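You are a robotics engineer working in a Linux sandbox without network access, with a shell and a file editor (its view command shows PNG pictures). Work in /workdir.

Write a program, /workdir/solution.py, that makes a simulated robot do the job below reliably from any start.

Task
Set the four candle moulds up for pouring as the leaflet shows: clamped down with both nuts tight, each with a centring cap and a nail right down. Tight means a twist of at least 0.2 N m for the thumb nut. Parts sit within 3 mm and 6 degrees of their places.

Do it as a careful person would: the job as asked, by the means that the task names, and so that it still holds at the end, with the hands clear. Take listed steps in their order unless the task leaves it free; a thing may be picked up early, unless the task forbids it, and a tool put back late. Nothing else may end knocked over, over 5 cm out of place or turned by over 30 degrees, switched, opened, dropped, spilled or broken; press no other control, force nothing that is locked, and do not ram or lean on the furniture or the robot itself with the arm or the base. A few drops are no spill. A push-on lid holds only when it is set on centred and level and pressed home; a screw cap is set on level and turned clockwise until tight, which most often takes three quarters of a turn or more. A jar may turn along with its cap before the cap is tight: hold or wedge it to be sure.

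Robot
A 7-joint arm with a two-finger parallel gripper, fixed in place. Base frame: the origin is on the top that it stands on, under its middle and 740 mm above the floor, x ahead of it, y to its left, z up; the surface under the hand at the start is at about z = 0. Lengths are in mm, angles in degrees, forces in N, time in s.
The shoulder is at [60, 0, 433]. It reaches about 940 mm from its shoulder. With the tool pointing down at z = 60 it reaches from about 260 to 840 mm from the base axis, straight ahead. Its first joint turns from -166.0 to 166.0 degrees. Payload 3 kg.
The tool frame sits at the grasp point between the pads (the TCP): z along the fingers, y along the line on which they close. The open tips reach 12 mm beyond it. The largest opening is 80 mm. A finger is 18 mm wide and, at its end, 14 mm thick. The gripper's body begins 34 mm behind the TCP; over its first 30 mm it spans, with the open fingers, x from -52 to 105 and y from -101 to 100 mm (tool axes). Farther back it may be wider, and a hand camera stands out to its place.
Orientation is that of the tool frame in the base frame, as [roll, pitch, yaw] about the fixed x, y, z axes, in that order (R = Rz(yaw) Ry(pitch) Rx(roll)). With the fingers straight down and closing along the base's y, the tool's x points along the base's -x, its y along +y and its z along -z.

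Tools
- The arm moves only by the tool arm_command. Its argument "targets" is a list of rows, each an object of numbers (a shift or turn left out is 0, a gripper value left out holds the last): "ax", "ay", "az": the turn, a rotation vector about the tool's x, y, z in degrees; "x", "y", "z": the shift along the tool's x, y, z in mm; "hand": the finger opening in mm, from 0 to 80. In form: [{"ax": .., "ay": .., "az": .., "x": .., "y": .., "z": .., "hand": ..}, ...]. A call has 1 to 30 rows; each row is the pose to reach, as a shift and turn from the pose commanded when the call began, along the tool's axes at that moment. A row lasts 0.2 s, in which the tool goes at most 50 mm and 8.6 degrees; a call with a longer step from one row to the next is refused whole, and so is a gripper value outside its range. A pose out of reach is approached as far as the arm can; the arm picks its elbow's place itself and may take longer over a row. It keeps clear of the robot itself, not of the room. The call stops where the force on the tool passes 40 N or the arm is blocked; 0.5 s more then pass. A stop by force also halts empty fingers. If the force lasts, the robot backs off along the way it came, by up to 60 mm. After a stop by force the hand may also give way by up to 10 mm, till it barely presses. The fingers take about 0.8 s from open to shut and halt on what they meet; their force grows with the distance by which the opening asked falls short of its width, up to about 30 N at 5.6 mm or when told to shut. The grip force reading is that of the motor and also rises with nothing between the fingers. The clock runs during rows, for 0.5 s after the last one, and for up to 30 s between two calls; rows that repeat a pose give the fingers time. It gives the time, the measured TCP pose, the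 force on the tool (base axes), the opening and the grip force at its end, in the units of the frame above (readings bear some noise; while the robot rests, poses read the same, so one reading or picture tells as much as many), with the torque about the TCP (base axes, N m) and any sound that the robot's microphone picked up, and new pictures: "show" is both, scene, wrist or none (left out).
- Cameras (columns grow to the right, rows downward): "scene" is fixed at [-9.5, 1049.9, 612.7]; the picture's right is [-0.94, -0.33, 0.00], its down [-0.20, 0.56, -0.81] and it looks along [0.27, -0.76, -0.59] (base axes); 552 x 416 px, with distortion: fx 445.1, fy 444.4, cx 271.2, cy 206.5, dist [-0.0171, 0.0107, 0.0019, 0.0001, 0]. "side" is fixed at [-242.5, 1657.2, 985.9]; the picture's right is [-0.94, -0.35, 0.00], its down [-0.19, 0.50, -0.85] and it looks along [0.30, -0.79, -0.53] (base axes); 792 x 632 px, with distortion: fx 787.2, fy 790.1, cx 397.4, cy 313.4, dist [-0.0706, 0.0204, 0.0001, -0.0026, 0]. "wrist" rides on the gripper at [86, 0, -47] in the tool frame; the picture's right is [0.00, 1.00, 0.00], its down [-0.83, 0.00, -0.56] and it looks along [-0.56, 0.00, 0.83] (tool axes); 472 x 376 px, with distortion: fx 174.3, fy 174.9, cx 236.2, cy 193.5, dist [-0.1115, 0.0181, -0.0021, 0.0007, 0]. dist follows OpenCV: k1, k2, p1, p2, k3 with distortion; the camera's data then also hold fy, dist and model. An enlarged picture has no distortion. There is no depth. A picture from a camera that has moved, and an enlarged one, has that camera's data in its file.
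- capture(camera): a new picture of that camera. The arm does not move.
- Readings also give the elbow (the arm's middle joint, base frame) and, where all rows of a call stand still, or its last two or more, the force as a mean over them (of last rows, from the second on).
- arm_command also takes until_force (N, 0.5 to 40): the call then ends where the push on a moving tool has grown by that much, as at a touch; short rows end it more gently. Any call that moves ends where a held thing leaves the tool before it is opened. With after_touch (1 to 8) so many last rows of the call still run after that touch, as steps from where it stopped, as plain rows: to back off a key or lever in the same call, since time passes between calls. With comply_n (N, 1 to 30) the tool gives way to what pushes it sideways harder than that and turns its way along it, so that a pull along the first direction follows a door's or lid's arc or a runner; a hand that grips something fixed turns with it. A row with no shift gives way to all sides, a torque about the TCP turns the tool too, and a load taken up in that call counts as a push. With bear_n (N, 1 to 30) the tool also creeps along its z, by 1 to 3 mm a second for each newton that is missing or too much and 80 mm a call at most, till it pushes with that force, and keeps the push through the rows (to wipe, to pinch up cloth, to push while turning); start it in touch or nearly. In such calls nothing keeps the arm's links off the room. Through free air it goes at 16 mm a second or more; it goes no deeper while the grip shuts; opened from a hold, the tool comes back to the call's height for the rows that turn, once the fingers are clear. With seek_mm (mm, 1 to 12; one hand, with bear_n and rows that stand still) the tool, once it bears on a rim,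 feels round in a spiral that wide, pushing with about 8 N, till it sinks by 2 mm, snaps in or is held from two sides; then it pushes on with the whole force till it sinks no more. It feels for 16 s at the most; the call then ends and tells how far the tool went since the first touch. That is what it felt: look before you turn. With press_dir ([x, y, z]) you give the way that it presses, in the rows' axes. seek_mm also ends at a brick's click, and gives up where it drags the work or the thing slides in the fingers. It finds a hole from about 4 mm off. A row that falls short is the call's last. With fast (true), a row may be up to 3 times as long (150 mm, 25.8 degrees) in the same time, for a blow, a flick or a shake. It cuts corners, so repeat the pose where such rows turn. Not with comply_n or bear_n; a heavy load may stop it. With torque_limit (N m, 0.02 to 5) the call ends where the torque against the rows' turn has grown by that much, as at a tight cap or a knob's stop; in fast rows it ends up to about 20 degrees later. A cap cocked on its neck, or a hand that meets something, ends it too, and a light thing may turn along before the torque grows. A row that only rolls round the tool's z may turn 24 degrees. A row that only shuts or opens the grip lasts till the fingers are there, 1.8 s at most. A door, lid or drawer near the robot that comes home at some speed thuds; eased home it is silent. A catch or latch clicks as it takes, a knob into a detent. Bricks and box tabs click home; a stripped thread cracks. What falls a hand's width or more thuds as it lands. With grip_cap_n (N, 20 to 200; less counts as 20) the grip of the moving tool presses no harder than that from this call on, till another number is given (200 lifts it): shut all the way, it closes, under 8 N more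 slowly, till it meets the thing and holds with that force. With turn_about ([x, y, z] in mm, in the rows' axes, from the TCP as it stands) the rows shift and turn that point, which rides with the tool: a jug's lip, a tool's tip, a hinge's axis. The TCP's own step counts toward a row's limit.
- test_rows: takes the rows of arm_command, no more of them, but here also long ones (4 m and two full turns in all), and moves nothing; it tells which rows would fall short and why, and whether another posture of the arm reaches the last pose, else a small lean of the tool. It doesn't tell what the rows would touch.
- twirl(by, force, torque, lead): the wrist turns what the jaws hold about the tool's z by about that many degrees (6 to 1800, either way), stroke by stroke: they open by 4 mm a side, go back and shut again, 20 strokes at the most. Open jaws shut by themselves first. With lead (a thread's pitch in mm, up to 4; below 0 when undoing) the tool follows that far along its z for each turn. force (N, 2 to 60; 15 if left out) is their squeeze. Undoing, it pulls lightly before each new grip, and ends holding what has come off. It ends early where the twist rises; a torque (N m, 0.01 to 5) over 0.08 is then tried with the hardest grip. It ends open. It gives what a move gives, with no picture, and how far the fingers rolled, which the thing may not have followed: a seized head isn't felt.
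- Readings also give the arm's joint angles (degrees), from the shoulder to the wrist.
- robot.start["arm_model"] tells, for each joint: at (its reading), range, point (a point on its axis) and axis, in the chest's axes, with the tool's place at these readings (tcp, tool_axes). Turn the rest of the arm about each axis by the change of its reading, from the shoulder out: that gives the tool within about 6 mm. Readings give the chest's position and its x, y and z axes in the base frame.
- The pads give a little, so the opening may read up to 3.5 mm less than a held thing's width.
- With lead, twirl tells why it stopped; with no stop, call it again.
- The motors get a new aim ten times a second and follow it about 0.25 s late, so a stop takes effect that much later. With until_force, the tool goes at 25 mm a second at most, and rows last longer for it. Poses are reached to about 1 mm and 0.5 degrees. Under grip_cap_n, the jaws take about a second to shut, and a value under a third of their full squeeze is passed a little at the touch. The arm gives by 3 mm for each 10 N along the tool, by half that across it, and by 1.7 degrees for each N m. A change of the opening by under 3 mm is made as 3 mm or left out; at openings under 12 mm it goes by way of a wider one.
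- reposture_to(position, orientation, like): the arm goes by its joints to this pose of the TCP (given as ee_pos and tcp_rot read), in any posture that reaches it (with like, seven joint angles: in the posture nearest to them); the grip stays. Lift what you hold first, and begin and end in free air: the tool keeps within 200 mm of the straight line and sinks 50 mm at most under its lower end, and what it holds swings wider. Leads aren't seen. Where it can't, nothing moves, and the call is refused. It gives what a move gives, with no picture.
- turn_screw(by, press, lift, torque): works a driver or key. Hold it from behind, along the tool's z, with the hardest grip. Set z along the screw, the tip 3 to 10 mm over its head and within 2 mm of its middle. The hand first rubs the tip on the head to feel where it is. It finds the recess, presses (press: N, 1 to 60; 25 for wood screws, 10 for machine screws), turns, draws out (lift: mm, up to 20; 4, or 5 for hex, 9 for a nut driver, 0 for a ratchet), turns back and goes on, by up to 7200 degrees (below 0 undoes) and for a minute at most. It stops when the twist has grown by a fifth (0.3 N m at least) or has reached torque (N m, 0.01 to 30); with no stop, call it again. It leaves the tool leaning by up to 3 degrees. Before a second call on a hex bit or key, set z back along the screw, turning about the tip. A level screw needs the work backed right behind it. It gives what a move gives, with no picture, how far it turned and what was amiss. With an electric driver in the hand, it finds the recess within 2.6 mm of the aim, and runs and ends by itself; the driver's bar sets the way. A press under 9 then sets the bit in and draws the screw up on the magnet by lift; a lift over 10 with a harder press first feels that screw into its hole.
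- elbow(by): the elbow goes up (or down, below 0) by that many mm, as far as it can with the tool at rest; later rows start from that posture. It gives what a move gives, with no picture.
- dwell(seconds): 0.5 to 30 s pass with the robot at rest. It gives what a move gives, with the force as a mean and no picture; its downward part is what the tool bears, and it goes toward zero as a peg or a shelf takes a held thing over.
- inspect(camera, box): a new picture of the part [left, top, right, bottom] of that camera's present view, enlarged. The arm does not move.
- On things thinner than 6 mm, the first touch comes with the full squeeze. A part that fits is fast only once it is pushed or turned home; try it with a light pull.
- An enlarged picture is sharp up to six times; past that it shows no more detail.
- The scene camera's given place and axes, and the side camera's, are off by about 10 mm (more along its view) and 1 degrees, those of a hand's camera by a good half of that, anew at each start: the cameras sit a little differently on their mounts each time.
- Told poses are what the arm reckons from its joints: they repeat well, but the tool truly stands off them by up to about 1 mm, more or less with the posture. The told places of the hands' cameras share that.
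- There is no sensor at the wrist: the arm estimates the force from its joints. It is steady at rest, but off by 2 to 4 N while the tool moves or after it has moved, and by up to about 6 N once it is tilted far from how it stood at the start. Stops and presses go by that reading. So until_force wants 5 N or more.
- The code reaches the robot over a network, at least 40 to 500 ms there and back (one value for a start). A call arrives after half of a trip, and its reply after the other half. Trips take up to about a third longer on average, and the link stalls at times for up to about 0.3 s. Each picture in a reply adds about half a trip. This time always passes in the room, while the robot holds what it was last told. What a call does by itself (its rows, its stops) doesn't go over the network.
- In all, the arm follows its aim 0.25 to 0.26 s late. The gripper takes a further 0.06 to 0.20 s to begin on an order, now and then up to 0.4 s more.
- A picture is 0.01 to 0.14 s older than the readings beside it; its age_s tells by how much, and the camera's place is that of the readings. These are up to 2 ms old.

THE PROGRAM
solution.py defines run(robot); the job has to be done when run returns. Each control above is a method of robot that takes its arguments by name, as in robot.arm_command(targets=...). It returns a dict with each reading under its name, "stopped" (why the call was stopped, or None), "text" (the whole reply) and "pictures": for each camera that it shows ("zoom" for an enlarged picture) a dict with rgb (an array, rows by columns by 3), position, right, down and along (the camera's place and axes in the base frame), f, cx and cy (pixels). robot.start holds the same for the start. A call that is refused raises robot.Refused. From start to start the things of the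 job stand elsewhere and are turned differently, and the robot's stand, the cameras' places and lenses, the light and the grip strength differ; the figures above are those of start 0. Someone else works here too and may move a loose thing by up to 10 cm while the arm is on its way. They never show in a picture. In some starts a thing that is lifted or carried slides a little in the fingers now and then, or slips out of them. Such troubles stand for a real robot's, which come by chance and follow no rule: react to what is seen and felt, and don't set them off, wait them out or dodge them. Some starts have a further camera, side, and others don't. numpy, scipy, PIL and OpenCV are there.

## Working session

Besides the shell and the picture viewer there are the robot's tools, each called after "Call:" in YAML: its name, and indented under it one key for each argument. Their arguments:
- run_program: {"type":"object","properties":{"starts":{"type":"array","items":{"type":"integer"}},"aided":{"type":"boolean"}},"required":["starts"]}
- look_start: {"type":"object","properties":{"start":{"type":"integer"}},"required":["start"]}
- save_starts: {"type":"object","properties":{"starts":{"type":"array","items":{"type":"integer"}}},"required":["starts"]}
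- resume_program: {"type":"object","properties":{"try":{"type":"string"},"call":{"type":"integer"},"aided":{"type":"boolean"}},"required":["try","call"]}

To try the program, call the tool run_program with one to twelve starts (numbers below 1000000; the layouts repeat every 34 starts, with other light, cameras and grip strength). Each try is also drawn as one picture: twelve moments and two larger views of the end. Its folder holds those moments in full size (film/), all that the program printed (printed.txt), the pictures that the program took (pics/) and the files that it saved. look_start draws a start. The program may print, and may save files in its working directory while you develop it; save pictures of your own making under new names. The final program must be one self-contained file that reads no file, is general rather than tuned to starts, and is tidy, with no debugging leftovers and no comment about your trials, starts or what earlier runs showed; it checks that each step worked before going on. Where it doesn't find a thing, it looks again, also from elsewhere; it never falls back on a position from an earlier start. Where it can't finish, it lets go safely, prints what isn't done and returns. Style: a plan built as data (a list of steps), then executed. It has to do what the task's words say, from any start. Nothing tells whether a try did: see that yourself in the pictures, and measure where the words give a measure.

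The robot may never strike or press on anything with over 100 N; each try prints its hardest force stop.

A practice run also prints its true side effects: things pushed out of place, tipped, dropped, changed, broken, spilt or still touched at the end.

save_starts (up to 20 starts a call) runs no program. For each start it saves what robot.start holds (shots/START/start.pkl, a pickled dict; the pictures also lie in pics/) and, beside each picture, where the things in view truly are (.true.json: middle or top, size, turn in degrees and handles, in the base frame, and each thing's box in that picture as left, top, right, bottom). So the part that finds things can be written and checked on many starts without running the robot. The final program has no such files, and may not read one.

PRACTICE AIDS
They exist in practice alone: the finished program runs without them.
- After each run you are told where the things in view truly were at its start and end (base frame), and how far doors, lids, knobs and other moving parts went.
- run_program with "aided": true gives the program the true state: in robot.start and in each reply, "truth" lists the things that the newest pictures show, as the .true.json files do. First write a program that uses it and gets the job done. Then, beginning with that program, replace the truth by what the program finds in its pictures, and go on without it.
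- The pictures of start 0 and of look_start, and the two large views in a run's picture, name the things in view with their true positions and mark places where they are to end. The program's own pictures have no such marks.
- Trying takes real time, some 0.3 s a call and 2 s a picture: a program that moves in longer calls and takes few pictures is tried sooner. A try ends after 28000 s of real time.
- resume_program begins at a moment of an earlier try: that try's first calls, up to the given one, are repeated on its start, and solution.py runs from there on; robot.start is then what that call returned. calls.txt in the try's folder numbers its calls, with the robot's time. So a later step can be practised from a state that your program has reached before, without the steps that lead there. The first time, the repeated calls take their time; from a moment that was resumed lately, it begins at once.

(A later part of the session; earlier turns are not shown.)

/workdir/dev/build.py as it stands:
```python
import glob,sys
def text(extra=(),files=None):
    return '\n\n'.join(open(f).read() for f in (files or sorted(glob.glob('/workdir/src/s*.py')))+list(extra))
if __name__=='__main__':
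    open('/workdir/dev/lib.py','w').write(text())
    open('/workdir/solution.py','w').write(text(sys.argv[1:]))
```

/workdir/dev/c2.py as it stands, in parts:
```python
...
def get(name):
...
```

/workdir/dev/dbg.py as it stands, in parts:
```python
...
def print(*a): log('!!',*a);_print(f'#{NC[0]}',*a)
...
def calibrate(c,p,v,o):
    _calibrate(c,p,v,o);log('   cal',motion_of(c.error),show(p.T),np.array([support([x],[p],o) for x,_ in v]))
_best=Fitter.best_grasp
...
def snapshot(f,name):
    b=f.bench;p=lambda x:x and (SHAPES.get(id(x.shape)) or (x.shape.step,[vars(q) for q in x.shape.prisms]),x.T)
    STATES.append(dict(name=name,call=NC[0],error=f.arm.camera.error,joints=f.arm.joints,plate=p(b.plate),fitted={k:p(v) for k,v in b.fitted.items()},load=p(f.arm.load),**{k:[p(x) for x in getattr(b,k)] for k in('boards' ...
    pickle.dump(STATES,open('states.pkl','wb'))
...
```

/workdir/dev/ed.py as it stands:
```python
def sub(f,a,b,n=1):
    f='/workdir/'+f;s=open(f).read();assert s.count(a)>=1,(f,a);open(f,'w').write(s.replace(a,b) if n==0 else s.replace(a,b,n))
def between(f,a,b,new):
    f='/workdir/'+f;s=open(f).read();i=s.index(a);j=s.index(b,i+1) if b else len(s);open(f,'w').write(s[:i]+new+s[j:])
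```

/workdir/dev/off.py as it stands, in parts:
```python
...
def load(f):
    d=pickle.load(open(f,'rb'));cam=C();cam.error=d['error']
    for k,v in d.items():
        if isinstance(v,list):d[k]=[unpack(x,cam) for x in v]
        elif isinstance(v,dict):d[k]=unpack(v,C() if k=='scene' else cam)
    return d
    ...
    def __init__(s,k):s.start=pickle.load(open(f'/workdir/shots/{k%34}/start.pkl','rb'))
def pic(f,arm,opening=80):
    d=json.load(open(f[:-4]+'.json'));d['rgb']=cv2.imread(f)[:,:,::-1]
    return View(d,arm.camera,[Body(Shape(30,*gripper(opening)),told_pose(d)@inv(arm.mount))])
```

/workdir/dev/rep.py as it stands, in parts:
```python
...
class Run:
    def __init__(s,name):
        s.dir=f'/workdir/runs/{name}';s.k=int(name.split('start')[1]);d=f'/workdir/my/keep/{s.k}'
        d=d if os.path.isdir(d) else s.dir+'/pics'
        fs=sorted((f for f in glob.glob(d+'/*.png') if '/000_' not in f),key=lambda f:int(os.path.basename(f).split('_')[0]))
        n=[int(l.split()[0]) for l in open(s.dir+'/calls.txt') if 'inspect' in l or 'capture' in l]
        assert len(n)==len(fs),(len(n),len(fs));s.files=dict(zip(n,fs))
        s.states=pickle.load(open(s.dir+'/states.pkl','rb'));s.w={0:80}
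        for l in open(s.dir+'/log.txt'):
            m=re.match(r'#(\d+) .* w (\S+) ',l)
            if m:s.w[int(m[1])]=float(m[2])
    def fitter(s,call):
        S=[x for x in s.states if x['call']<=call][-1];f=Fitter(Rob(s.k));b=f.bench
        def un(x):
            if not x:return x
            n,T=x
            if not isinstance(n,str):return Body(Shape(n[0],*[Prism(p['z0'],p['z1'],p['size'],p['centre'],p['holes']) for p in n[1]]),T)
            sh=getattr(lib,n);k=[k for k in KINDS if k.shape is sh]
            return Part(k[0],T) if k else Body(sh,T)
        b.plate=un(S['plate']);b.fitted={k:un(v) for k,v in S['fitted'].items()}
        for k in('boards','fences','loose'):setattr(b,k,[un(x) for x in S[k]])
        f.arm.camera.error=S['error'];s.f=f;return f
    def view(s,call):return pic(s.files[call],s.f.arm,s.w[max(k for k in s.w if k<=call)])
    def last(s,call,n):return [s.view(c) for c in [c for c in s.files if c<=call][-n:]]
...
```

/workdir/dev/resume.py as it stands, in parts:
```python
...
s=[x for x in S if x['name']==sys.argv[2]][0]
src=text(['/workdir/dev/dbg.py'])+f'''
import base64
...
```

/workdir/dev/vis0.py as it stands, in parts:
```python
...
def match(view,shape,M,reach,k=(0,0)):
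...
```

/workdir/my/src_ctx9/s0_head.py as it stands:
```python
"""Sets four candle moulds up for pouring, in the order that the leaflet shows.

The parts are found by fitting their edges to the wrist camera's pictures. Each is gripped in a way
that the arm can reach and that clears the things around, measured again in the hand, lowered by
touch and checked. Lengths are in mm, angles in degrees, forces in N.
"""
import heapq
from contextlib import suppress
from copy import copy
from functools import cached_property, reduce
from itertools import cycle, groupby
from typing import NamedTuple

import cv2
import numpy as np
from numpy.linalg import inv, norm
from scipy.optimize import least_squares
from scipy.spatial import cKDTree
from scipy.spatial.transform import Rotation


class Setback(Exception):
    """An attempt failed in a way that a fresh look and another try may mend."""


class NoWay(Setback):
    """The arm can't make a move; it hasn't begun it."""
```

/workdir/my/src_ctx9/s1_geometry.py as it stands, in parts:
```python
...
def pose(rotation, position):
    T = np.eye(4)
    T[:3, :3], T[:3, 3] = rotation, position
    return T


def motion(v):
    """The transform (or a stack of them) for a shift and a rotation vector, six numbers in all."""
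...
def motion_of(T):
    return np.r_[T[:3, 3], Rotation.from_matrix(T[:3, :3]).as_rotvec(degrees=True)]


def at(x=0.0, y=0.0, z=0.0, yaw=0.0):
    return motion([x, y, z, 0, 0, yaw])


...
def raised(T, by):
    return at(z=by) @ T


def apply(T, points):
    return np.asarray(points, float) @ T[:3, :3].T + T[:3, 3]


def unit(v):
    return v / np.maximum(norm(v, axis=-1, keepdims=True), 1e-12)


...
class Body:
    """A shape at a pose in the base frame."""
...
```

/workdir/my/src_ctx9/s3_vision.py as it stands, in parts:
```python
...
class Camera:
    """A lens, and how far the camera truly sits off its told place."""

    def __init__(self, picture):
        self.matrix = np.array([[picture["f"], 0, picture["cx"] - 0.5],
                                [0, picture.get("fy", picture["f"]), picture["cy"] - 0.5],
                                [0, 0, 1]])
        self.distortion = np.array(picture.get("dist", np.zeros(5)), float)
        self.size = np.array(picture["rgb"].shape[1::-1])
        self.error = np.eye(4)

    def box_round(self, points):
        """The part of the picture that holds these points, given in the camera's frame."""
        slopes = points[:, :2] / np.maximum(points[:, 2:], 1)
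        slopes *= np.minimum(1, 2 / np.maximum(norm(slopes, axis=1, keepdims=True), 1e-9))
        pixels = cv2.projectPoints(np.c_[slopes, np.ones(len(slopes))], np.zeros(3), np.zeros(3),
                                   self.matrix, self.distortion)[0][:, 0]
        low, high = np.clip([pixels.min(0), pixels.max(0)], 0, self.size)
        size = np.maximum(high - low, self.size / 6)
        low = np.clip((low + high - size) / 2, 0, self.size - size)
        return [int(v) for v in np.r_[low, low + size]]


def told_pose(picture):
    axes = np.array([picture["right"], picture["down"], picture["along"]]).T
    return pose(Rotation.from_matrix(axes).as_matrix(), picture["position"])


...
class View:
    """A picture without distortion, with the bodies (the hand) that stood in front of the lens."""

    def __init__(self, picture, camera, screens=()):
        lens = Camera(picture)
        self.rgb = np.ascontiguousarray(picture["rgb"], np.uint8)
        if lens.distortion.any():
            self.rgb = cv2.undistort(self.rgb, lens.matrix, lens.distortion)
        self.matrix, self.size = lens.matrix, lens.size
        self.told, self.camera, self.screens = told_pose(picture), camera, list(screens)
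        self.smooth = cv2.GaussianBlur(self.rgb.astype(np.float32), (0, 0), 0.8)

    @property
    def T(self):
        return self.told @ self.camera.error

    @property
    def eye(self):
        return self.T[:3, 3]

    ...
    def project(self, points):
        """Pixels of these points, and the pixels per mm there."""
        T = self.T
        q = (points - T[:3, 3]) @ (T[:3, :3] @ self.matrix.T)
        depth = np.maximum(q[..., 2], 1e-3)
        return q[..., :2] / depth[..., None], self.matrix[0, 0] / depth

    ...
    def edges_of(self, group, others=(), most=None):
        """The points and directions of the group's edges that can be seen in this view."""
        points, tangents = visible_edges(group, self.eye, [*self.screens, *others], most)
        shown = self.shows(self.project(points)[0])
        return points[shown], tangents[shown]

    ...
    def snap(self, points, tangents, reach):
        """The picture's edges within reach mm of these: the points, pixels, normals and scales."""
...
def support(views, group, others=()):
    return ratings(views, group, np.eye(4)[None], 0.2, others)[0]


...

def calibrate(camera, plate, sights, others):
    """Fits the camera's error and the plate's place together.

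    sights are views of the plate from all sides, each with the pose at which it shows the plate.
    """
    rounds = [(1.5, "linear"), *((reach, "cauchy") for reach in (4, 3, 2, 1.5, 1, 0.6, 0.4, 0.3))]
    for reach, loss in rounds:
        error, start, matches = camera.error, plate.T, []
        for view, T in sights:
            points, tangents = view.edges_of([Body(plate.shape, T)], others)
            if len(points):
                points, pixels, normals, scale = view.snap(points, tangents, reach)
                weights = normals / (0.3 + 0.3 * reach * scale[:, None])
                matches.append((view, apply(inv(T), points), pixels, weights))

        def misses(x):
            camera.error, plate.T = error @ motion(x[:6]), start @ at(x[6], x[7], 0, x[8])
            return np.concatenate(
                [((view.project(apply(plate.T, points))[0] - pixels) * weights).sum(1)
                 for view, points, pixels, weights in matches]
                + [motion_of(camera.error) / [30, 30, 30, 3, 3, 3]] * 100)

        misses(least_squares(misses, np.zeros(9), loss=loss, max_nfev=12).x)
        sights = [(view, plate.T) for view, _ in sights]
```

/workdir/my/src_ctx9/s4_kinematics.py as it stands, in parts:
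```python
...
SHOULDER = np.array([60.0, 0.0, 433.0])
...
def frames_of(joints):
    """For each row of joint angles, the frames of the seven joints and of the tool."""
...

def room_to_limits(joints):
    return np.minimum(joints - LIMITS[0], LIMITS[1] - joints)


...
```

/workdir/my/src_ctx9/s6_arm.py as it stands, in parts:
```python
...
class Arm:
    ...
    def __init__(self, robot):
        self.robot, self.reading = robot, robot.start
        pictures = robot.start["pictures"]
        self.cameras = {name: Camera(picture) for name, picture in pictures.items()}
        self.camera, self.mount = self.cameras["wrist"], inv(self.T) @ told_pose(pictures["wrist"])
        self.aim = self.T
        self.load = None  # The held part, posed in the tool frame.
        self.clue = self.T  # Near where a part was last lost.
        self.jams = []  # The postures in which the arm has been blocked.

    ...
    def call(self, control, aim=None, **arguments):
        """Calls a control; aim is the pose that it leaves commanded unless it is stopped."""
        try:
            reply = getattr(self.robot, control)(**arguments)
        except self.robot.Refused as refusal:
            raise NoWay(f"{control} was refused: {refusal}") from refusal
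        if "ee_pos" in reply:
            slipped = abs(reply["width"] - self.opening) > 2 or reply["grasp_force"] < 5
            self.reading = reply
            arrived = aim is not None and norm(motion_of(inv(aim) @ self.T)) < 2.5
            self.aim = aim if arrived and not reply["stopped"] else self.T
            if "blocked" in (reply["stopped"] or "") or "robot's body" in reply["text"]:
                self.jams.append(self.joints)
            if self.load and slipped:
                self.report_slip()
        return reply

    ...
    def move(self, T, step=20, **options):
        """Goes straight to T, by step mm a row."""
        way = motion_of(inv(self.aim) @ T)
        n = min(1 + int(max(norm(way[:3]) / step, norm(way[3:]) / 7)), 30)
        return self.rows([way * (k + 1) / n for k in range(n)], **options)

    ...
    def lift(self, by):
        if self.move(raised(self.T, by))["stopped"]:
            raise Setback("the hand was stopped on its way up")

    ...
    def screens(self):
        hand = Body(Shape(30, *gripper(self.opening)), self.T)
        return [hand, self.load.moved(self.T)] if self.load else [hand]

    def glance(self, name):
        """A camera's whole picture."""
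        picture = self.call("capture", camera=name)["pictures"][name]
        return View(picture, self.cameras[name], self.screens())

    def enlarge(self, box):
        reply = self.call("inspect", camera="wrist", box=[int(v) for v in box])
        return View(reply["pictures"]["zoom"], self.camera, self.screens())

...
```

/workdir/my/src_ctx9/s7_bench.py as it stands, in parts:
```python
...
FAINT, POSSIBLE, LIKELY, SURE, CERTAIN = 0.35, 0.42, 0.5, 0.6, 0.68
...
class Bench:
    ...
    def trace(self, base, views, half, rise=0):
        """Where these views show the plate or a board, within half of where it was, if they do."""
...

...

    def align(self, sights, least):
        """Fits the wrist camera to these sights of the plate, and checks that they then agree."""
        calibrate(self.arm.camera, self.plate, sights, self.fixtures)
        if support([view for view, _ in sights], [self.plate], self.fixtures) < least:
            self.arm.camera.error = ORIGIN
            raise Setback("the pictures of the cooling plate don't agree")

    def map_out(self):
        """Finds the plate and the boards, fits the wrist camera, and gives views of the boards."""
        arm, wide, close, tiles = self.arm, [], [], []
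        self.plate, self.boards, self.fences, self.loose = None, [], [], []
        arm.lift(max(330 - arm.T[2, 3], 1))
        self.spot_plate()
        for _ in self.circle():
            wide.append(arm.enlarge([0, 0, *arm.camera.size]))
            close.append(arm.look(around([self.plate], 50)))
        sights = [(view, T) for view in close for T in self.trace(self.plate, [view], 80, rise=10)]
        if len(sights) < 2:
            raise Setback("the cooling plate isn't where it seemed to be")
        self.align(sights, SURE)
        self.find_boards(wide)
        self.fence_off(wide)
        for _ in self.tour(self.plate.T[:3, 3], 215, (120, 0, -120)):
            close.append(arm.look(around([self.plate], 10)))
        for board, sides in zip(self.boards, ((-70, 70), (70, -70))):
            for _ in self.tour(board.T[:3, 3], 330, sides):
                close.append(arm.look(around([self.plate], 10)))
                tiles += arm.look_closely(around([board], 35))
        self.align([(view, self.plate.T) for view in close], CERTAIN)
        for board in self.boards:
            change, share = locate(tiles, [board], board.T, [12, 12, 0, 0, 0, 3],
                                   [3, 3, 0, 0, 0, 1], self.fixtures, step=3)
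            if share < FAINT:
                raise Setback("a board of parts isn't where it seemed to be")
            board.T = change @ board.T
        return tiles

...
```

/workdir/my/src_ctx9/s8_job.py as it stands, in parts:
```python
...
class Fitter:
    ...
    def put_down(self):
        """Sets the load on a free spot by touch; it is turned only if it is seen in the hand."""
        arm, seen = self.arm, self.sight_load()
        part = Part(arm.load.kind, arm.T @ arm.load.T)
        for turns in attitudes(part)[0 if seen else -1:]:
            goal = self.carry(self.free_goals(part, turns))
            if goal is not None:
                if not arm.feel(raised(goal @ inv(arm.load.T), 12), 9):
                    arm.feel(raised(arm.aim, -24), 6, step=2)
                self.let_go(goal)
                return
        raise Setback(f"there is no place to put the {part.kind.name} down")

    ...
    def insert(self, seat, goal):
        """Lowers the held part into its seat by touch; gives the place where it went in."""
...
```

```bash
cd /workdir && git mv 2>/dev/null; mv src/s3_vision.py src/s4_vision.py; mv src/s4_kinematics.py src/s3_kinematics.py; cat > /tmp/e.py <<'E'
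import sys;sys.path.insert(0,'/workdir/dev')
from ed import *
sub('src/s0_head.py','cached_property, reduce','cached_property, lru_cache, reduce')
sub('src/s3_kinematics.py','''def room_to_limits(joints):''','''@lru_cache(256)
def deviation(joints, errors):
    """How the hand stands off its told pose if the joints' readings have these errors."""
    told, true = frames_of([joints, np.add(joints, errors)])[:, 7]
    return true @ inv(told)


def room_to_limits(joints):''')
f='src/s4_vision.py'
sub(f,'''    """A lens, and how far the camera truly sits off its told place."""''','''    """A lens, with the errors of its mount and of the joints that carry it."""''')
sub(f,'''        self.error = np.eye(4)
''','''        self.reset()

    def reset(self):
        self.error, self.joint_errors = np.eye(4), (0,) * 7
''')
sub(f,'def __init__(self, picture, camera, screens=()):','def __init__(self, picture, camera, joints, screens):')
sub(f,'''        self.matrix, self.size = lens.matrix, lens.size
        self.told, self.camera, self.screens = told_pose(picture), camera, list(screens)
''','''        self.matrix, self.size, self.screens = lens.matrix, lens.size, screens
        self.told, self.camera, self.joints = told_pose(picture), camera, tuple(joints)
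''')
sub(f,'return self.told @ self.camera.error','return deviation(self.joints, self.camera.joint_errors) @ self.told @ self.camera.error')
between(f,'def calibrate(',None,'''def calibrate(camera, plate, sights, others):
    """Fits the camera's errors and the plate's place together.

    sights are views of the plate from all sides, each with the pose at which it shows the plate.
    """
    rounds = [(1.5, "soft_l1"), *((reach, "cauchy") for reach in (3, 2, 1.5, 1, 0.6, 0.4, 0.3))]
    for reach, loss in rounds:
        start, matches = plate.T, []
        for view, T in sights:
            points, tangents = view.edges_of([Body(plate.shape, T)], others)
            if len(points):
                points, pixels, normals, scale = view.snap(points, tangents, reach)
                weights = normals / (0.3 + 0.3 * reach * scale[:, None])
                matches.append((view, apply(inv(T), points), pixels, weights))

        def misses(x):
            camera.error, camera.joint_errors = motion(x[:6]), (*x[6:12], 0)
            plate.T = start @ at(x[12], x[13], 0, x[14])
            return np.concatenate(
                [((view.project(apply(plate.T, points))[0] - pixels) * weights).sum(1)
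                 for view, points, pixels, weights in matches]
                + [x[:12] / np.repeat([30, 3, JP, JP], 3)] * 100)

        guess = np.r_[motion_of(camera.error), camera.joint_errors[:6], 0, 0, 0]
        misses(least_squares(misses, guess, loss=loss, max_nfev=12).x)
        sights = [(view, plate.T) for view, _ in sights]
JP=0.7
''')
f='src/s6_arm.py'
sub(f,'''        self.camera, self.mount = self.cameras["wrist"], inv(self.T) @ told_pose(pictures["wrist"])
        self.aim = self.T
''','''        self.camera = self.cameras["wrist"]
        self.mount = inv(self.told) @ told_pose(pictures["wrist"])
        self.aim = self.told  # The pose that is commanded, as the robot reckons it.
''')
sub(f,'''    def T(self):
        rotation = Rotation.from_euler("xyz", self.reading["tcp_rot"], degrees=True)
        return pose(rotation.as_matrix(), self.reading["ee_pos"])
''','''    def told(self):
        rotation = Rotation.from_euler("xyz", self.reading["tcp_rot"], degrees=True)
        return pose(rotation.as_matrix(), self.reading["ee_pos"])

    @property
    def T(self):
        return deviation(tuple(self.joints), self.camera.joint_errors) @ self.told
''')
sub(f,'inv(aim) @ self.T)) < 2.5','inv(aim) @ self.told)) < 2.5')
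sub(f,'not reply["stopped"] else self.T\n','not reply["stopped"] else self.told\n')
sub(f,'way = motion_of(inv(self.aim) @ T)','way = motion_of(inv(self.aim) @ T @ inv(self.T) @ self.told)')
sub(f,'self.cameras[name], self.screens())','self.cameras[name], self.joints, self.screens())')
sub(f,'self.camera, self.screens())','self.camera, self.joints, self.screens())')
sub('src/s8_job.py','raised(arm.aim, -24)','raised(arm.T, -24)')
f='src/s7_bench.py'
between(f,'    def align(','    def map_out','''    def align(self, views, half, least):
        """Fits the wrist camera to these views of the plate, and checks that they then agree."""
        sights = [(view, T) for view in views for T in self.trace(self.plate, [view], half, 10)]
        if len(sights) < 2:
            raise Setback("the cooling plate isn't where it seemed to be")
        calibrate(self.arm.camera, self.plate, sights, self.fixtures)
        if support([view for view, _ in sights], [self.plate], self.fixtures) < least:
            raise Setback("the pictures of the cooling plate don't agree")

''')
sub(f,'''        sights = [(view, T) for view in close for T in self.trace(self.plate, [view], 80, rise=10)]
        if len(sights) < 2:
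            raise Setback("the cooling plate isn't where it seemed to be")
        self.align(sights, SURE)
''','''        self.align(close, 80, SURE)
''')
sub(f,'self.align([(view, self.plate.T) for view in close], CERTAIN)','self.align(close, 10, CERTAIN)')
sub(f,'''        arm.lift(max(330''','''        arm.camera.reset()
        arm.lift(max(330''')
sub('dev/off.py','''def pic(f,arm,opening=80):''','''def pic(f,arm,opening=80,q=(0,)*7):''')
sub('dev/off.py','View(d,arm.camera,[','View(d,arm.camera,q,[')
sub('dev/rep.py','s.w={0:80}','s.w={0:80};s.q={0:(0,)*7}')
sub('dev/rep.py',"""            m=re.match(r'#(\\d+) .* w (\\S+) ',l)
            if m:s.w[int(m[1])]=float(m[2])""","""            m=re.match(r'#(\\d+) .* w (\\S+) \\S+ \\[([-0-9, ]+)\\]',l)
            if m:s.w[int(m[1])]=float(m[2]);s.q[int(m[1])]=eval(m[3])""")
sub('dev/rep.py',"def view(s,call):return pic(s.files[call],s.f.arm,s.w[max(k for k in s.w if k<=call)])","def view(s,call):k=max(k for k in s.w if k<=call);return pic(s.files[call],s.f.arm,s.w[k],s.q[k])")
sub('dev/rep.py',"f.arm.camera.error=S['error'];","f.arm.camera.error=S['error'];f.arm.camera.joint_errors=S.get('je',(0,)*7);")
sub('dev/dbg.py',"error=f.arm.camera.error,","error=f.arm.camera.error,je=f.arm.camera.joint_errors,")
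sub('dev/dbg.py',"for x,_ in v]))","for x,_ in v]),np.array(c.joint_errors))")
E
python3 /tmp/e.py && python3 dev/build.py dev/dbg.py && cat > dev/c3.py <<'E'
from rep import *
from c2 import get
for name in sys.argv[2:]:
    r,f,V=get(name);b=f.bench;cam=f.arm.camera
    t=[x for x in json.load(open(f'/workdir/shots/{r.k%34}/pics/000_scene.true.json'))['things'] if 'cooling' in x['name']][0]
    P=b.plate.T
    for lib.JP in eval(sys.argv[1]):
        cam.reset();b.plate.T=P@at(8,-6,0,1);t0=time.process_time()
        try:
            b.align(V[:3],80,SURE);b.align(V,10,CERTAIN)
        except Setback as e:print(e)
        d=b.plate.T[:2,3]-t['centre'][:2];u=unit(b.plate.T[:2,3]-SHOULDER[:2])
        print(name[9:],lib.JP,motion_of(cam.error),np.array(cam.joint_errors[1:6]),'rad %.1f tan %.1f'%(d@u,np.cross(np.r_[u,0],np.r_[d,0])[2]),'sup %.3f min %.2f'%(support(V,[b.plate],b.fixtures),min(support([v],[b.plate],b.fixtures) for v in V)),'%.0fs'%(time.process_time()-t0))
E
export OMP_NUM_THREADS=1 OPENBLAS_NUM_THREADS=1; cd dev; (python3 c3.py "(.01,.7)" 024_start{152,154,156,157,144,140,141,143,145} > /tmp/o1 2>&1 &  python3 c3.py "(.01,.7)" 024_start{146,150,155} 023_start{113,114,47,49,63} 019_start80 > /tmp/o2 2>&1; wait); cat /tmp/o1 /tmp/o2
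```

```text
the pictures of the cooling plate don't agree
152 0.01 [-2.96 -4.38 10.68 -0.47  0.16  0.45] [ 0. -0.  0.  0. -0.] rad -0.5 tan -0.4 sup 0.661 min 0.23 3s
152 0.7 [-4.46 -2.48 10.79 -0.2   0.4   0.23] [ 0.06 -0.02  0.03  0.33 -0.18] rad 0.5 tan 0.8 sup 0.842 min 0.68 2s
154 0.01 [-0.57 -1.71 -7.54  0.19  0.08  0.06] [-0.  0. -0. -0. -0.] rad 0.3 tan 0.2 sup 0.839 min 0.70 3s
154 0.7 [-0.66 -1.51 -7.36  0.24  0.11  0.  ] [-0.03  0.04 -0.05  0.03 -0.  ] rad 0.9 tan 0.5 sup 0.849 min 0.72 3s
156 0.01 [ 5.9   3.28 -1.79 -0.61  0.51  0.01] [ 0.   -0.    0.    0.    0.01] rad 1.1 tan -0.7 sup 0.853 min 0.70 3s
156 0.7 [ 5.75  3.12 -1.69 -0.64  0.55 -0.03] [ 0.02  0.05 -0.03  0.05  0.09] rad 0.9 tan -0.3 sup 0.865 min 0.77 2s
157 0.01 [-1.98 -1.44 -4.14 -0.35 -0.25 -0.32] [-0.  0. -0.  0. -0.] rad -0.6 tan 0.5 sup 0.854 min 0.77 3s
157 0.7 [-2.09 -1.14 -4.   -0.27 -0.22 -0.4 ] [-0.05  0.03 -0.03  0.05 -0.02] rad -0.0 tan 0.8 sup 0.859 min 0.77 2s
144 0.01 [ -1.32  -0.48 -13.2   -0.51   0.93  -0.13] [ 0. -0. -0.  0.  0.] rad -0.0 tan -0.5 sup 0.841 min 0.71 3s
144 0.7 [ -1.53  -0.48 -13.13  -0.51   1.    -0.27] [ 0.03  0.11 -0.07  0.1   0.05] rad 0.3 tan 0.5 sup 0.848 min 0.75 2s
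140 0.01 [ -0.68   3.44 -11.28  -0.08  -0.28  -0.5 ] [-0.  0. -0.  0. -0.] rad 0.2 tan 0.1 sup 0.838 min 0.76 3s
140 0.7 [ -0.81   3.32 -10.6   -0.02  -0.23  -0.61] [-0.11  0.04 -0.03  0.07 -0.01] rad 1.3 tan 0.6 sup 0.847 min 0.77 2s
141 0.01 [  0.88  -0.9  -14.5    0.63  -0.03   0.75] [-0.  0. -0.  0. -0.] rad -0.6 tan -0.2 sup 0.848 min 0.76 3s
141 0.7 [  0.89  -0.77 -14.47   0.67  -0.02   0.71] [-0.04  0.03  0.02  0.02 -0.04] rad -0.4 tan 0.1 sup 0.849 min 0.76 3s
143 0.01 [-2.06 -2.3   5.67  0.    0.74 -0.27] [-0.  0. -0. -0. -0.] rad -0.3 tan 0.5 sup 0.827 min 0.70 3s
143 0.7 [-2.   -2.13  5.64  0.04  0.72 -0.23] [ 0.01 -0.02 -0.01 -0.04 -0.03] rad -0.1 tan 0.2 sup 0.830 min 0.69 2s
145 0.01 [-3.67  0.39  0.92 -0.24 -0.53 -0.2 ] [-0. -0. -0.  0. -0.] rad -0.4 tan 0.3 sup 0.803 min 0.53 3s
145 0.7 [-3.81  0.69  0.98 -0.17 -0.48 -0.32] [-0.01  0.05 -0.09  0.06 -0.04] rad 0.8 tan 0.7 sup 0.824 min 0.73 2s
146 0.01 [ 0.71 -6.49  5.16 -0.04  0.23 -0.07] [ 0. -0. -0.  0. -0.] rad 0.5 tan 0.2 sup 0.833 min 0.69 3s
146 0.7 [ 0.55 -6.46  5.25 -0.03  0.27 -0.18] [ 0.05  0.02 -0.09  0.08  0.04] rad 1.0 tan 0.6 sup 0.846 min 0.69 2s
150 0.01 [-0.62  0.13 -3.65  1.11  0.07  0.35] [-0.  0. -0. -0. -0.] rad -0.0 tan -0.1 sup 0.807 min 0.74 3s
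150 0.7 [-0.59  0.18 -3.78  1.11  0.07  0.37] [ 0.03 -0.   -0.07 -0.03 -0.01] rad 0.5 tan -0.2 sup 0.815 min 0.71 2s
155 0.01 [ -0.27  -1.71 -16.7    0.3    0.18  -0.08] [-0. -0.  0.  0.  0.] rad -0.1 tan 0.3 sup 0.826 min 0.70 3s
155 0.7 [ -0.28  -1.74 -16.6    0.3    0.18  -0.11] [-0.03 -0.02  0.02  0.03  0.01] rad -0.1 tan 0.3 sup 0.829 min 0.70 3s
113 0.01 [ 7.95 -1.66 -2.12 -0.13 -0.62  0.27] [ 0.  0. -0. -0. -0.] rad 0.6 tan 0.5 sup 0.833 min 0.70 3s
113 0.7 [ 7.96 -1.49 -2.22 -0.09 -0.61  0.23] [ 0.04  0.04 -0.08  0.01  0.01] rad 1.1 tan 0.6 sup 0.838 min 0.71 2s
114 0.01 [-1.46  1.36 -1.   -0.34  0.47  0.1 ] [ 0.   -0.   -0.    0.01 -0.01] rad 0.0 tan 0.5 sup 0.807 min 0.67 3s
114 0.7 [-1.72  1.84 -1.17 -0.26  0.52  0.02] [ 0.05 -0.04 -0.05  0.07 -0.06] rad 0.6 tan 0.4 sup 0.827 min 0.67 2s
47 0.01 [-1.45 -4.78 -8.08  0.3   0.03  0.22] [ 0.  0. -0. -0.  0.] rad 0.9 tan 0.8 sup 0.854 min 0.78 3s
47 0.7 [-1.49 -4.68 -8.23  0.29  0.05  0.2 ] [ 0.06  0.09 -0.06 -0.01  0.04] rad 0.9 tan 1.3 sup 0.858 min 0.78 3s
49 0.01 [-2.78  1.7  -2.08  0.01 -0.23 -0.17] [ 0.   -0.   -0.    0.   -0.01] rad -0.7 tan 0.1 sup 0.845 min 0.71 3s
49 0.7 [-3.06  2.02 -2.17  0.07 -0.15 -0.29] [ 0.04  0.08 -0.07  0.08 -0.04] rad 0.0 tan 0.6 sup 0.853 min 0.70 2s
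63 0.01 [-2.89  1.84 -0.44 -0.01  0.02 -0.56] [ 0. -0. -0. -0. -0.] rad -0.4 tan 0.2 sup 0.842 min 0.75 3s
63 0.7 [-2.88  1.96 -0.52  0.01  0.01 -0.51] [ 0.02 -0.05 -0.01 -0.04 -0.01] rad -0.3 tan -0.3 sup 0.845 min 0.75 2s
80 0.01 [-2.18 -1.47 -1.53 -0.48  0.38 -0.83] [-0.  0. -0.  0.  0.] rad -0.1 tan 0.0 sup 0.843 min 0.74 3s
80 0.7 [-2.1  -1.34 -1.18 -0.43  0.39 -0.93] [-0.04  0.04 -0.06  0.05  0.05] rad 0.4 tan 0.5 sup 0.850 min 0.74 2s
```

```bash
cd /workdir && cat > /tmp/e.py <<'E'
import sys;sys.path.insert(0,'/workdir/dev')
from ed import *
f='src/s4_vision.py'
sub(f,'[30, 3, JP, JP]','[30, 3, 0.5, 0.5]')
sub(f,'JP=0.7\n','')
E
python3 /tmp/e.py; python3 dev/build.py dev/dbg.py; grep -n "== fit nail\|== press" runs/024_start154/log.txt | cut -c1-60; awk '/== fit nail 1/,/== fit nail 3/' runs/024_start154/log.txt | cut -c1-200
```

```text
471:== fit nail 1 #420 ['297440', '208440'] cpu 382
492:== fit nail 2 #437 ['297440', '208440'] cpu 399
515:== fit nail 3 #456 ['297440', '208440'] cpu 413
535:== fit nail 4 #472 ['297440', '208444'] cpu 422
555:== press nail 1 home #488 ['297440', '208448'] cpu 429
562:== press nail 2 home #494 ['297440', '208448'] cpu 430
== fit nail 1 #420 ['297440', '208440'] cpu 382
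   grasp squar nail [274. 588.  59.] tilt 0 120 14s ('lean 14', [0.0, 0.8, 89.4, -180.0, -15.0, -90.0], 3.7, 0.0, '3.4')
#421 repos {'dq': 1} t 1254.4 [299.7, 432.6, 147.9] F [-0.5, 0.4, -0.6] w 24.1 0.1 [50, 33, 5, 117, 22, 58, 36]   
#422 repos {'dq': 1} t 1255.9 [273.7, 588.7, 143.2] F [-0.6, -0.4, 0.8] w 24.1 0.1 [67, 41, 1, 103, 18, 43, 54]   
#423 arm_c {'to': [0, 0, 0, 0, 0, 0, 17]} t 1257.3 [273.9, 588.6, 143.2] F [-1.5, 0.1, 1.2] w 17.0 0.0 [67, 41, 1, 103, 18, 43, 54]   
   sight #424 0.83 [-0.3 -0.3 -0.1  0.  -0.1  0. ] [274.6 588.    8.7   1.   -0.2 -90.1]
#425 arm_c {'until_force': 9, 'to': [-11, 0, 44, 0, 0, 0]} t 1260.5 [273.8, 588.8, 98.5] F [1.2, 1.3, 2.1] w 17.0 0.1 [66, 46, 2, 101, 19, 40, 53]   
#426 arm_c {'to': [0, 0, 0, 0, 0, 0, 0]} t 1262.1 [273.8, 588.7, 98.5] F [1.6, 1.7, 2.2] w 3.7 24.2 [66, 46, 2, 101, 19, 40, 52]   
#427 arm_c {'to': [29, 0, -116, 0, 0, 0]} t 1264.0 [273.6, 588.1, 217.9] F [0.5, 0.0, -2.5] w 3.7 23.4 [66, 32, 1, 105, 16, 50, 56]   
   sight_load #428 0.81 [ 2.1  0.4 -1.3 -0.1 -1.7 -0. ] [278.8 587.8 127.3   2.5  -0.4 -90.1]
#429 repos {'dq': 0} t 1268.1 [197.8, 221.4, 218.7] F [1.6, 2.4, -0.3] w 3.7 24.0 [50, -14, 10, 170, 1, 40, -7]   
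   sight_load #430 0.81 [ 1.4 -0.3 -1.4  0.2  1.3 -0. ] [197.8 222.5 126.5  -1.    0.3 -25. ]
   sight_assembly #430 0.80 n1228 [-0.   0.7 -0.5  0.   0.   0.1] [232.4 263.6  -0.5   0.    0.   95.2]
#431 arm_c {'until_force': 9, 'to': [-4, 0, 15, 0, -1, 0]} t 1270.6 [197.8, 221.0, 203.3] F [2.9, 1.9, 2.3] w 3.7 24.0 [50, -11, 10, 171, 1, 35, -6]   
   sight_load #432 0.73 [ 0.5  0.1 -0.8 -0.   0.1  0. ] [198.9 223.9 110.4  -0.    0.1 -25. ]
   sight_assembly #432 0.80 n1201 [ 0.3 -0.2 -0.7  0.   0.   0. ] [232.5 263.3  -0.7   0.    0.   95.2]
#433 arm_c {'until_force': 9, 'to': [-3, 0, 12, 0, 0, 0]} t 1272.8 [197.8, 219.8, 191.4] F [0.4, 2.9, 2.2] w 3.7 24.6 [49, -8, 10, 171, 0, 32, -6]   
#434 arm_c {'until_force': 7, 'to': [-20, 0, 72, 0, 0, 0]} t 1279.6 [198.1, 220.8, 116.3] F [0.3, 5.5, 4.6] w 3.7 23.8 [50, 13, 5, 167, -14, 15, 4]   
#435 arm_c {'to': [0, 0, 0, 0, 0, 0, 14]} t 1280.9 [197.4, 219.8, 116.1] F [-0.1, 3.7, 3.4] w 13.7 0.0 [50, 13, 5, 168, -14, 15, 4]   
#436 arm_c {'to': [12, 0, -43, 0, 0, 0]} t 1282.3 [197.1, 219.7, 161.6] F [-0.3, 1.4, 0.8] w 13.7 0.0 [47, 0, 11, 170, -4, 25, -3]   
   let_go #437 0.82 [ 0.2  0.9 -2.7  1.  -0.3  0. ] [199.6 224.8  11.3   1.1   0.1 -24.8]
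== fit nail 2 #437 ['297440', '208440'] cpu 399
   grasp squar nail [274. 544.  59.] tilt 0 120 11s ('lean 0', [0.0, -0.0, 89.5, -180.0, 0.0, -75.0], 3.7, 0.0, '2.4')
#438 repos {'dq': 0} t 1296.3 [273.5, 543.9, 142.9] F [-0.1, -0.1, 1.8] w 13.7 0.1 [78, 34, -8, 118, 8, 28, 48]   
#439 arm_c {'to': [0, 0, 0, 0, 0, 0, 17]} t 1297.4 [273.6, 543.6, 142.9] F [-0.3, -0.1, 1.7] w 16.6 0.1 [78, 34, -8, 118, 8, 28, 48]   
   sight #440 0.86 [-0.4 -0.2 -0.1 -0.1  0.1  0. ] [274.2 543.    8.6   0.8  -0.3 -90.1]
#441 arm_c {'until_force': 9, 'to': [1, 0, 45, 0, 0, 0]} t 1300.6 [273.3, 543.4, 98.2] F [2.3, 0.2, 2.9] w 16.6 0.1 [76, 40, -7, 116, 9, 24, 48]   
#442 arm_c {'to': [0, 0, 0, 0, 0, 0, 0]} t 1302.2 [273.2, 543.3, 98.1] F [2.3, 0.3, 2.9] w 3.7 23.6 [76, 40, -7, 116, 9, 24, 48]   
#443 arm_c {'to': [-2, -1, -119, 0, 0, 0]} t 1304.1 [272.8, 543.2, 217.9] F [-1.1, -0.6, 0.5] w 3.7 24.0 [78, 24, -10, 120, 5, 36, 50]   
   sight_load #444 0.83 [ 3.4 -0.  -1.6  0.1 -0.5  0. ] [278.2 543.8 126.8   1.3  -0.2 -89.9]
#445 repos {'dq': 4} t 1308.2 [269.6, 229.7, 218.8] F [1.2, 2.2, -0.2] w 3.7 24.0 [93, -18, -56, 170, -36, 25, 81]   
   sight_load #446 0.78 [-0.9  0.3  0.7 -0.2 -0.6 -0. ] [ 272.9  229.4  128.4    0.5    0.1 -114.6]
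   sight_assembly #446 0.80 n660 [ 0.2  0.1 -0.4  0.   0.  -0.2] [232.6 263.2  -0.4   0.    0.   95. ]
#447 arm_c {'until_force': 9, 'to': [-1, 0, 17, 0, 1, 0]} t 1310.6 [270.5, 229.1, 202.5] F [-0.5, 0.8, 4.2] w 3.7 23.7 [98, -12, -60, 170, -31, 19, 78]   
   sight_load #448 0.76 [ 2.   0.1 -1.4  0.   0.1  0. ] [ 274.9  229.   110.7   -0.1    0.2 -115. ]
   sight_assembly #448 0.79 n649 [-0.  -0.2 -0.7  0.   0.  -0.1] [232.5 263.4  -0.7   0.    0.   94.9]
#449 arm_c {'until_force': 9, 'to': [2, 0, 12, 0, 0, 0]} t 1312.9 [268.2, 229.9, 190.4] F [2.4, 0.9, 2.0] w 3.3 24.0 [103, -8, -64, 171, -25, 15, 74]   
#450 arm_c {'until_force': 7, 'to': [-1, 0, 79, 0, 0, 0]} t 1314.5 [268.3, 229.5, 183.0] F [3.5, 0.6, -1.0] w 3.3 23.7 [109, -5, -67, 171, -17, 12, 69]  stopped in row 5: touch 
#451 arm_c {'until_force': 15, 'to': [-1, 0, 72, 0, 0, 0]} t 1315.8 [268.5, 230.5, 182.5] F [2.0, 0.8, 1.0] w 3.3 23.8 [110, -5, -68, 171, -16, 12, 68]  stopped in row 3: touch 
#452 arm_c {'until_force': 15, 'to': [-1, -1, 71, 0, 0, 0]} t 1322.8 [266.7, 229.5, 113.2] F [-2.8, 1.3, 0.9] w 3.3 23.3 [89, 22, -24, 159, 80, 10, -2]  stopped in row 30: touch 
#453 arm_c {'until_force': 15, 'to': [-1, 1, 2, 0, 0, 0]} t 1323.9 [267.6, 230.0, 113.1] F [-7.4, -0.7, 11.1] w 3.3 24.0 [89, 22, -24, 159, 79, 10, -2]   
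#454 arm_c {'to': [0, 0, 0, 0, 0, 0, 13]} t 1326.2 [267.5, 230.0, 113.1] F [-1.9, 0.4, 1.2] w 13.3 0.2 [89, 22, -24, 159, 79, 10, -2]   
#455 arm_c {'to': [1, 0, -47, 0, 0, 0]} t 1327.5 [268.2, 230.3, 157.8] F [-0.9, -1.1, -1.1] w 13.3 0.0 [103, 9, -44, 167, 44, 10, 26]   
   let_go #456 0.76 [-2.  -0.4  8.2  0.3  2.   0. ] [ 268.8  229.5   22.2   -1.9   -0.6 -115.1]
== fit nail 3 #456 ['297440', '208440'] cpu 413
```

```bash
cd /workdir && for r in runs/024_* runs/023_*; do echo $r; awk '/== fit nail 1/,/== press nail 1/' $r/log.txt | grep -E "sight_load|== fit|let_go" | awk '/==/{printf "\n  ";next} /let_go/{printf "LG %s ", $3; sub(/^[^[]*\[/,""); sub(/\].*/,""); printf "[%s,%s,%s,%s,%s]",$1,$2,$3,$4,$5;next} {s=$3; sub(/^[^[]*\[/,""); printf "%s(%s,%s,%s) ",s,$1,$3,$5}' | cut -c1-170; done 2>&1 | grep -v '^$' | head -75
```

```text
runs/024_start140
  0.78(1.2,-1.,-1.1) 0.74(1.4,-0.6,0.3) 0.70(0.1,-0.,0.5) LG 0.74 [0.,0.2,-1.4,1.1,-1.]
  0.75(2.9,-1.3,-0.8) 0.78(1.6,-1.2,0.8) 0.78(0.7,-0.4,0.7) LG 0.77 [-1.6,-1.9,0.2,-0.5,0.3]
  0.77(-0.9,0.1,-1.7) 0.73(3.3,-2.,0.9) 0.69(-2.1,0.7,-0.2) LG 0.75 [0.5,0.4,-1.8,1.,-0.9]
  0.74(0.8,-0.7,-1.7) 0.74(-2.,1.7,-0.7) 0.74(3.5,-2.6,1.1) 0.75(0.7,-0.4,-0.2) LG 0.77 [-1.9,0.7,-0.5,0.1,0.]
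runs/024_start141
  0.80(3.5,-1.3,-0.7) 0.75(-2.1,1.2,-0.1) 0.76(1.3,-1.1,0.) LG 0.79 [-1.,1.2,-0.4,0.3,-0.5]
  0.79(3.2,-1.,-0.5) 0.76(0.7,-1.2,0.9) 0.78(-1.6,1.6,-0.8) LG 0.71 [-0.1,1.2,-1.,0.3,0.1]
  0.82(3.3,-1.1,-0.2) 0.77(1.,-0.9,1.1) 0.75(-1.4,1.1,-0.4) LG 0.81 [-1.2,1.3,-0.4,-0.,-0.8]
  0.82(2.5,-0.7,-1.1) 0.81(1.6,-1.3,0.9) 0.71(0.8,-0.6,0.5) LG 0.74 [-0.5,0.1,-1.8,0.1,-0.6]
runs/024_start143
  0.76(2.,-1.3,-1.3) 0.76(1.5,-1.,0.9) 0.73(-1.8,1.,-0.7) LG 0.85 [-0.,0.1,-1.3,0.6,-0.4]
  0.80(1.4,-0.7,-1.2) 0.77(0.9,-0.5,0.5) 0.68(0.7,-0.,1.5) LG 0.78 [-0.3,-1.3,-1.,0.6,-0.1]
  0.61(-1.2,-0.7,3.9) 0.78(3.,-0.2,-4.1) 0.77(-1.3,0.8,-0.5) LG 0.82 [1.6,-0.9,0.1,-0.9,0.2]
  0.68(3.8,-1.8,2.1) 0.77(3.6,-1.1,0.2) 0.74(-0.4,0.4,0.1) LG 0.83 [-0.2,1.1,-1.6,1.5,0.9]
runs/024_start144
  0.81(1.6,-0.2,-1.5) 0.70(0.1,-0.8,0.2) 0.70(-1.5,1.3,-0.5) LG 0.85 [0.6,0.4,-1.8,0.8,-0.6]
  0.77(3.3,-1.,-0.1) 0.74(0.6,-0.7,0.6) 0.77(1.,-0.6,0.6) LG 0.81 [-0.1,-0.,-1.9,-0.1,-0.5]
  0.83(2.5,-0.3,-1.9) 0.85(0.2,-0.3,0.5) 0.70(0.9,-0.9,0.6) LG 0.78 [-1.3,-0.4,-0.5,-0.6,0.2]
  0.81(2.6,-0.7,-1.2) 0.83(0.8,-0.4,0.4) 0.82(-0.7,-0.1,-0.5) LG 0.84 [1.2,-0.6,-2.5,0.1,-1.4]
runs/024_start145
  0.72(0.9,0.2,-1.2) 0.62(0.4,-2.,0.6) 0.71(-0.2,1.6,-0.5) LG 0.76 [0.,-0.1,-2.5,0.8,-1.]
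  0.76(0.4,-3.,-1.5) 0.80(1.2,-1.1,0.5) 0.74(1.5,-0.6,0.7) LG 0.72 [-0.3,-0.6,-2.3,0.3,-0.5]
  0.76(3.2,-2.3,-0.) 0.74(0.4,0.4,-0.1) 0.70(-1.9,1.2,-0.4) LG 0.76 [-0.,0.1,-2.6,0.8,-0.8]
  0.81(3.,-1.7,-0.7) 0.81(-0.6,0.5,-0.2) 0.77(1.2,-0.7,1.2) LG 0.84 [-1.1,0.1,-1.7,0.3,0.3]
runs/024_start146
  0.80(1.,0.2,-1.9) 0.71(0.4,-0.5,0.5) 0.64(1.8,-1.4,0.5) LG 0.82 [0.5,0.8,-2.3,1.2,-0.8]
  0.78(2.9,-1.1,-0.1) 0.77(-1.,0.6,-0.7) 0.74(0.6,-0.3,0.7) LG 0.81 [-0.2,-0.2,-1.2,0.5,-0.5]
  0.76(0.2,0.3,-1.5) 0.74(2.8,-1.3,2.1) 0.74(0.2,-0.1,-0.5) LG 0.80 [-1.6,-0.3,-0.5,0.1,-0.7]
  0.82(3.7,-0.5,-0.3) 0.73(2.1,-1.1,0.7) 0.74(-2.6,1.1,-0.6) LG 0.82 [-0.3,0.2,-1.,-0.2,-0.1]
runs/024_start150
  0.72(1.4,-0.7,-0.9) 0.72(-0.2,-0.4,0.8) 0.78(0.,0.,-0.4) LG 0.78 [0.3,-0.3,-3.3,-0.9,-0.3]
  0.80(1.1,-1.3,-0.9) 0.74(1.1,-0.9,0.6) 0.75(0.4,-1.2,0.2) LG 0.80 [-0.5,-0.4,-2.4,-1.5,-0.5]
  0.79(2.4,-2.4,1.1) 0.77(0.2,-0.5,0.) 0.81(0.5,-0.2,0.3) LG 0.79 [-2.3,1.2,-0.7,-0.1,-0.2]
  0.80(3.4,-1.8,-1.1) 0.82(1.7,-0.6,0.9) 0.78(0.1,-0.4,0.8) LG 0.84 [0.7,1.7,-0.2,0.3,0.2]
runs/024_start152
runs/024_start154
  0.81(2.1,-1.3,-1.7) 0.81(1.4,-1.4,1.3) 0.73(0.5,-0.8,0.1) LG 0.82 [0.2,0.9,-2.7,1.,-0.3]
  0.83(3.4,-1.6,-0.5) 0.78(-0.9,0.7,-0.6) 0.76(2.,-1.4,0.1) LG 0.76 [-2.,-0.4,8.2,0.3,2.]
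  0.81(3.2,-1.8,-0.1) 0.73(-2.2,0.9,0.3) 0.73(1.6,-0.8,0.5) LG 0.82 [-1.8,0.5,-0.1,-0.4,-0.3]
  0.86(2.3,-1.9,-0.6) 0.82(0.3,-0.1,0.8) 0.79(1.4,-0.3,0.4) LG 0.80 [-0.9,0.5,-0.9,0.5,-0.]
runs/024_start155
  0.74(2.8,-3.3,-0.7) 0.68(0.2,0.3,0.3) 0.67(-0.8,-0.4,-0.4) LG 0.81 [-0.1,0.1,-1.7,0.7,-0.3]
  0.76(1.8,-0.7,-1.5) 0.76(2.7,-1.5,1.5) 0.78(1.,-0.4,0.4) LG 0.79 [-0.1,-0.4,-1.6,0.6,0.3]
  0.75(2.7,-1.8,-0.2) 0.72(-0.5,0.5,0.3) 0.71(0.5,-0.4,-0.1) LG 0.79 [-1.8,1.3,0.4,-0.6,-0.1]
  0.75(3.5,-1.9,-1.) 0.81(1.5,-0.8,1.) 0.77(1.2,-0.3,0.) LG 0.81 [-1.8,0.2,-0.7,0.3,-0.2]
runs/024_start156
  0.74(3.4,-1.6,-1.6) 0.71(-1.6,0.7,0.9) 0.71(-1.7,1.6,-0.9) LG 0.81 [0.3,-0.2,-1.8,0.8,-0.9]
  0.80(3.2,-1.,-0.3) 0.80(-1.8,0.5,-0.5) 0.75(0.8,-0.2,-0.2) LG 0.82 [0.7,-0.4,-1.2,-1.2,-0.6]
  0.87(2.6,-1.3,-0.5) 0.77(0.9,-0.6,0.6) 0.77(-1.5,0.6,-1.1) LG 0.76 [0.3,-0.6,-1.2,-0.9,-0.5]
  0.87(2.6,-1.,-0.3) 0.85(-0.4,-0.2,-0.1) 0.77(-0.5,0.3,0.4) LG 0.80 [-1.5,2.,0.5,0.1,-0.]
runs/024_start157
  0.83(0.8,-0.6,-1.2) 0.79(1.2,-1.7,0.8) 0.75(0.3,-0.1,-0.1) LG 0.80 [0.6,0.9,-3.,1.1,-0.2]
  0.74(3.3,-1.3,-0.) 0.78(0.3,-0.4,-0.1) 0.78(-0.,0.3,0.3) LG 0.82 [-1.6,0.7,-0.7,0.5,1.3]
  0.83(2.4,-2.1,-1.) 0.72(-1.2,0.5,-0.3) 0.77(1.,-0.5,0.3) LG 0.85 [-1.7,-0.8,-0.7,0.3,0.4]
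  0.85(2.1,-2.,-0.8) 0.76(1.2,-0.5,1.3) 0.79(0.9,-0.4,-1.2) 0.78(-0.5,1.,1.4) 0.76(-1.9,1.,1.2) LG 0.82 [-0.3,-0.2,-1.4,0.3,0.]
runs/023_start113
  0.80(0.4,-0.2,-0.6) 0.79(0.7,-1.,0.) 0.78(0.2,-1.1,0.2) LG 0.79 [0.2,0.6,-2.4,1.1,-0.8]
  0.79(2.7,-2.3,-1.2) 0.76(1.1,-0.8,0.6) 0.73(-1.3,1.2,-0.5) LG 0.83 [0.5,0.3,-3.2,1.1,-0.6]
  0.81(2.6,-1.7,-0.4) 0.76(-1.1,0.9,-0.3) 0.78(0.7,-0.6,0.1) LG 0.83 [0.6,-0.4,-2.,0.5,-1.]
  0.75(2.2,-2.1,0.8) 0.79(0.9,0.1,-1.3) 0.75(-1.5,0.9,-0.6) LG 0.79 [-1.6,-0.2,-3.,0.1,1.2]
runs/023_start114
  0.68(2.5,-0.2,-0.8) 0.72(1.7,-0.1,1.6) 0.73(0.4,0.1,-0.) LG 0.76 [0.4,-0.4,-1.3,-0.4,1.1]
  0.75(4.5,-1.6,0.9) 0.74(-0.7,0.1,0.) 0.68(0.,0.2,-0.8) 0.66(-1.4,0.1,0.1) LG 0.75 [-0.7,-0.6,-2.4,-0.2,1.1]
  0.82(3.4,-1.4,-1.2) 0.65(1.1,-0.3,1.1) 0.70(-2.1,0.9,-1.5) LG 0.76 [-0.1,0.4,-0.8,-0.,0.3]
  0.73(1.,-0.3,-1.4) 0.70(2.4,-1.2,1.2) 0.65(-0.1,-0.,-0.2) LG 0.77 [-1.3,0.2,-2.3,0.2,2.1]
runs/023_start123
runs/023_start47
  0.78(2.8,-1.8,-0.6) 0.73(-0.9,0.3,-0.1) 0.77(1.5,-0.6,0.4) LG 0.78 [-0.6,-2.4,0.,0.6,-0.2]
  0.84(2.7,-0.7,-1.) 0.77(1.2,-0.9,0.5) 0.78(-0.8,0.3,0.3) LG 0.82 [-1.1,0.1,-0.5,0.2,-0.5]
  0.82(3.2,-1.2,-0.7) 0.77(-0.4,-0.2,-0.2) 0.77(-0.2,0.5,0.3) LG 0.83 [-0.4,0.1,-0.8,-0.1,-0.9]
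  0.81(3.6,-1.2,-0.4) 0.80(-1.,-0.2,0.3) 0.78(1.6,-0.6,0.5) LG 0.85 [-1.4,-0.,-0.5,-0.3,-0.3]
runs/023_start49
  0.80(1.,-0.2,-1.4) 0.73(0.3,0.,0.5) 0.70(1.8,-2.1,-0.3) LG 0.84 [-0.3,-0.2,-2.5,0.7,-0.6]
  0.82(3.2,-1.4,-0.5) 0.74(1.1,-0.3,1.1) 0.79(0.5,-0.4,-0.3) LG 0.78 [-1.6,0.7,-1.2,-0.5,0.6]
```

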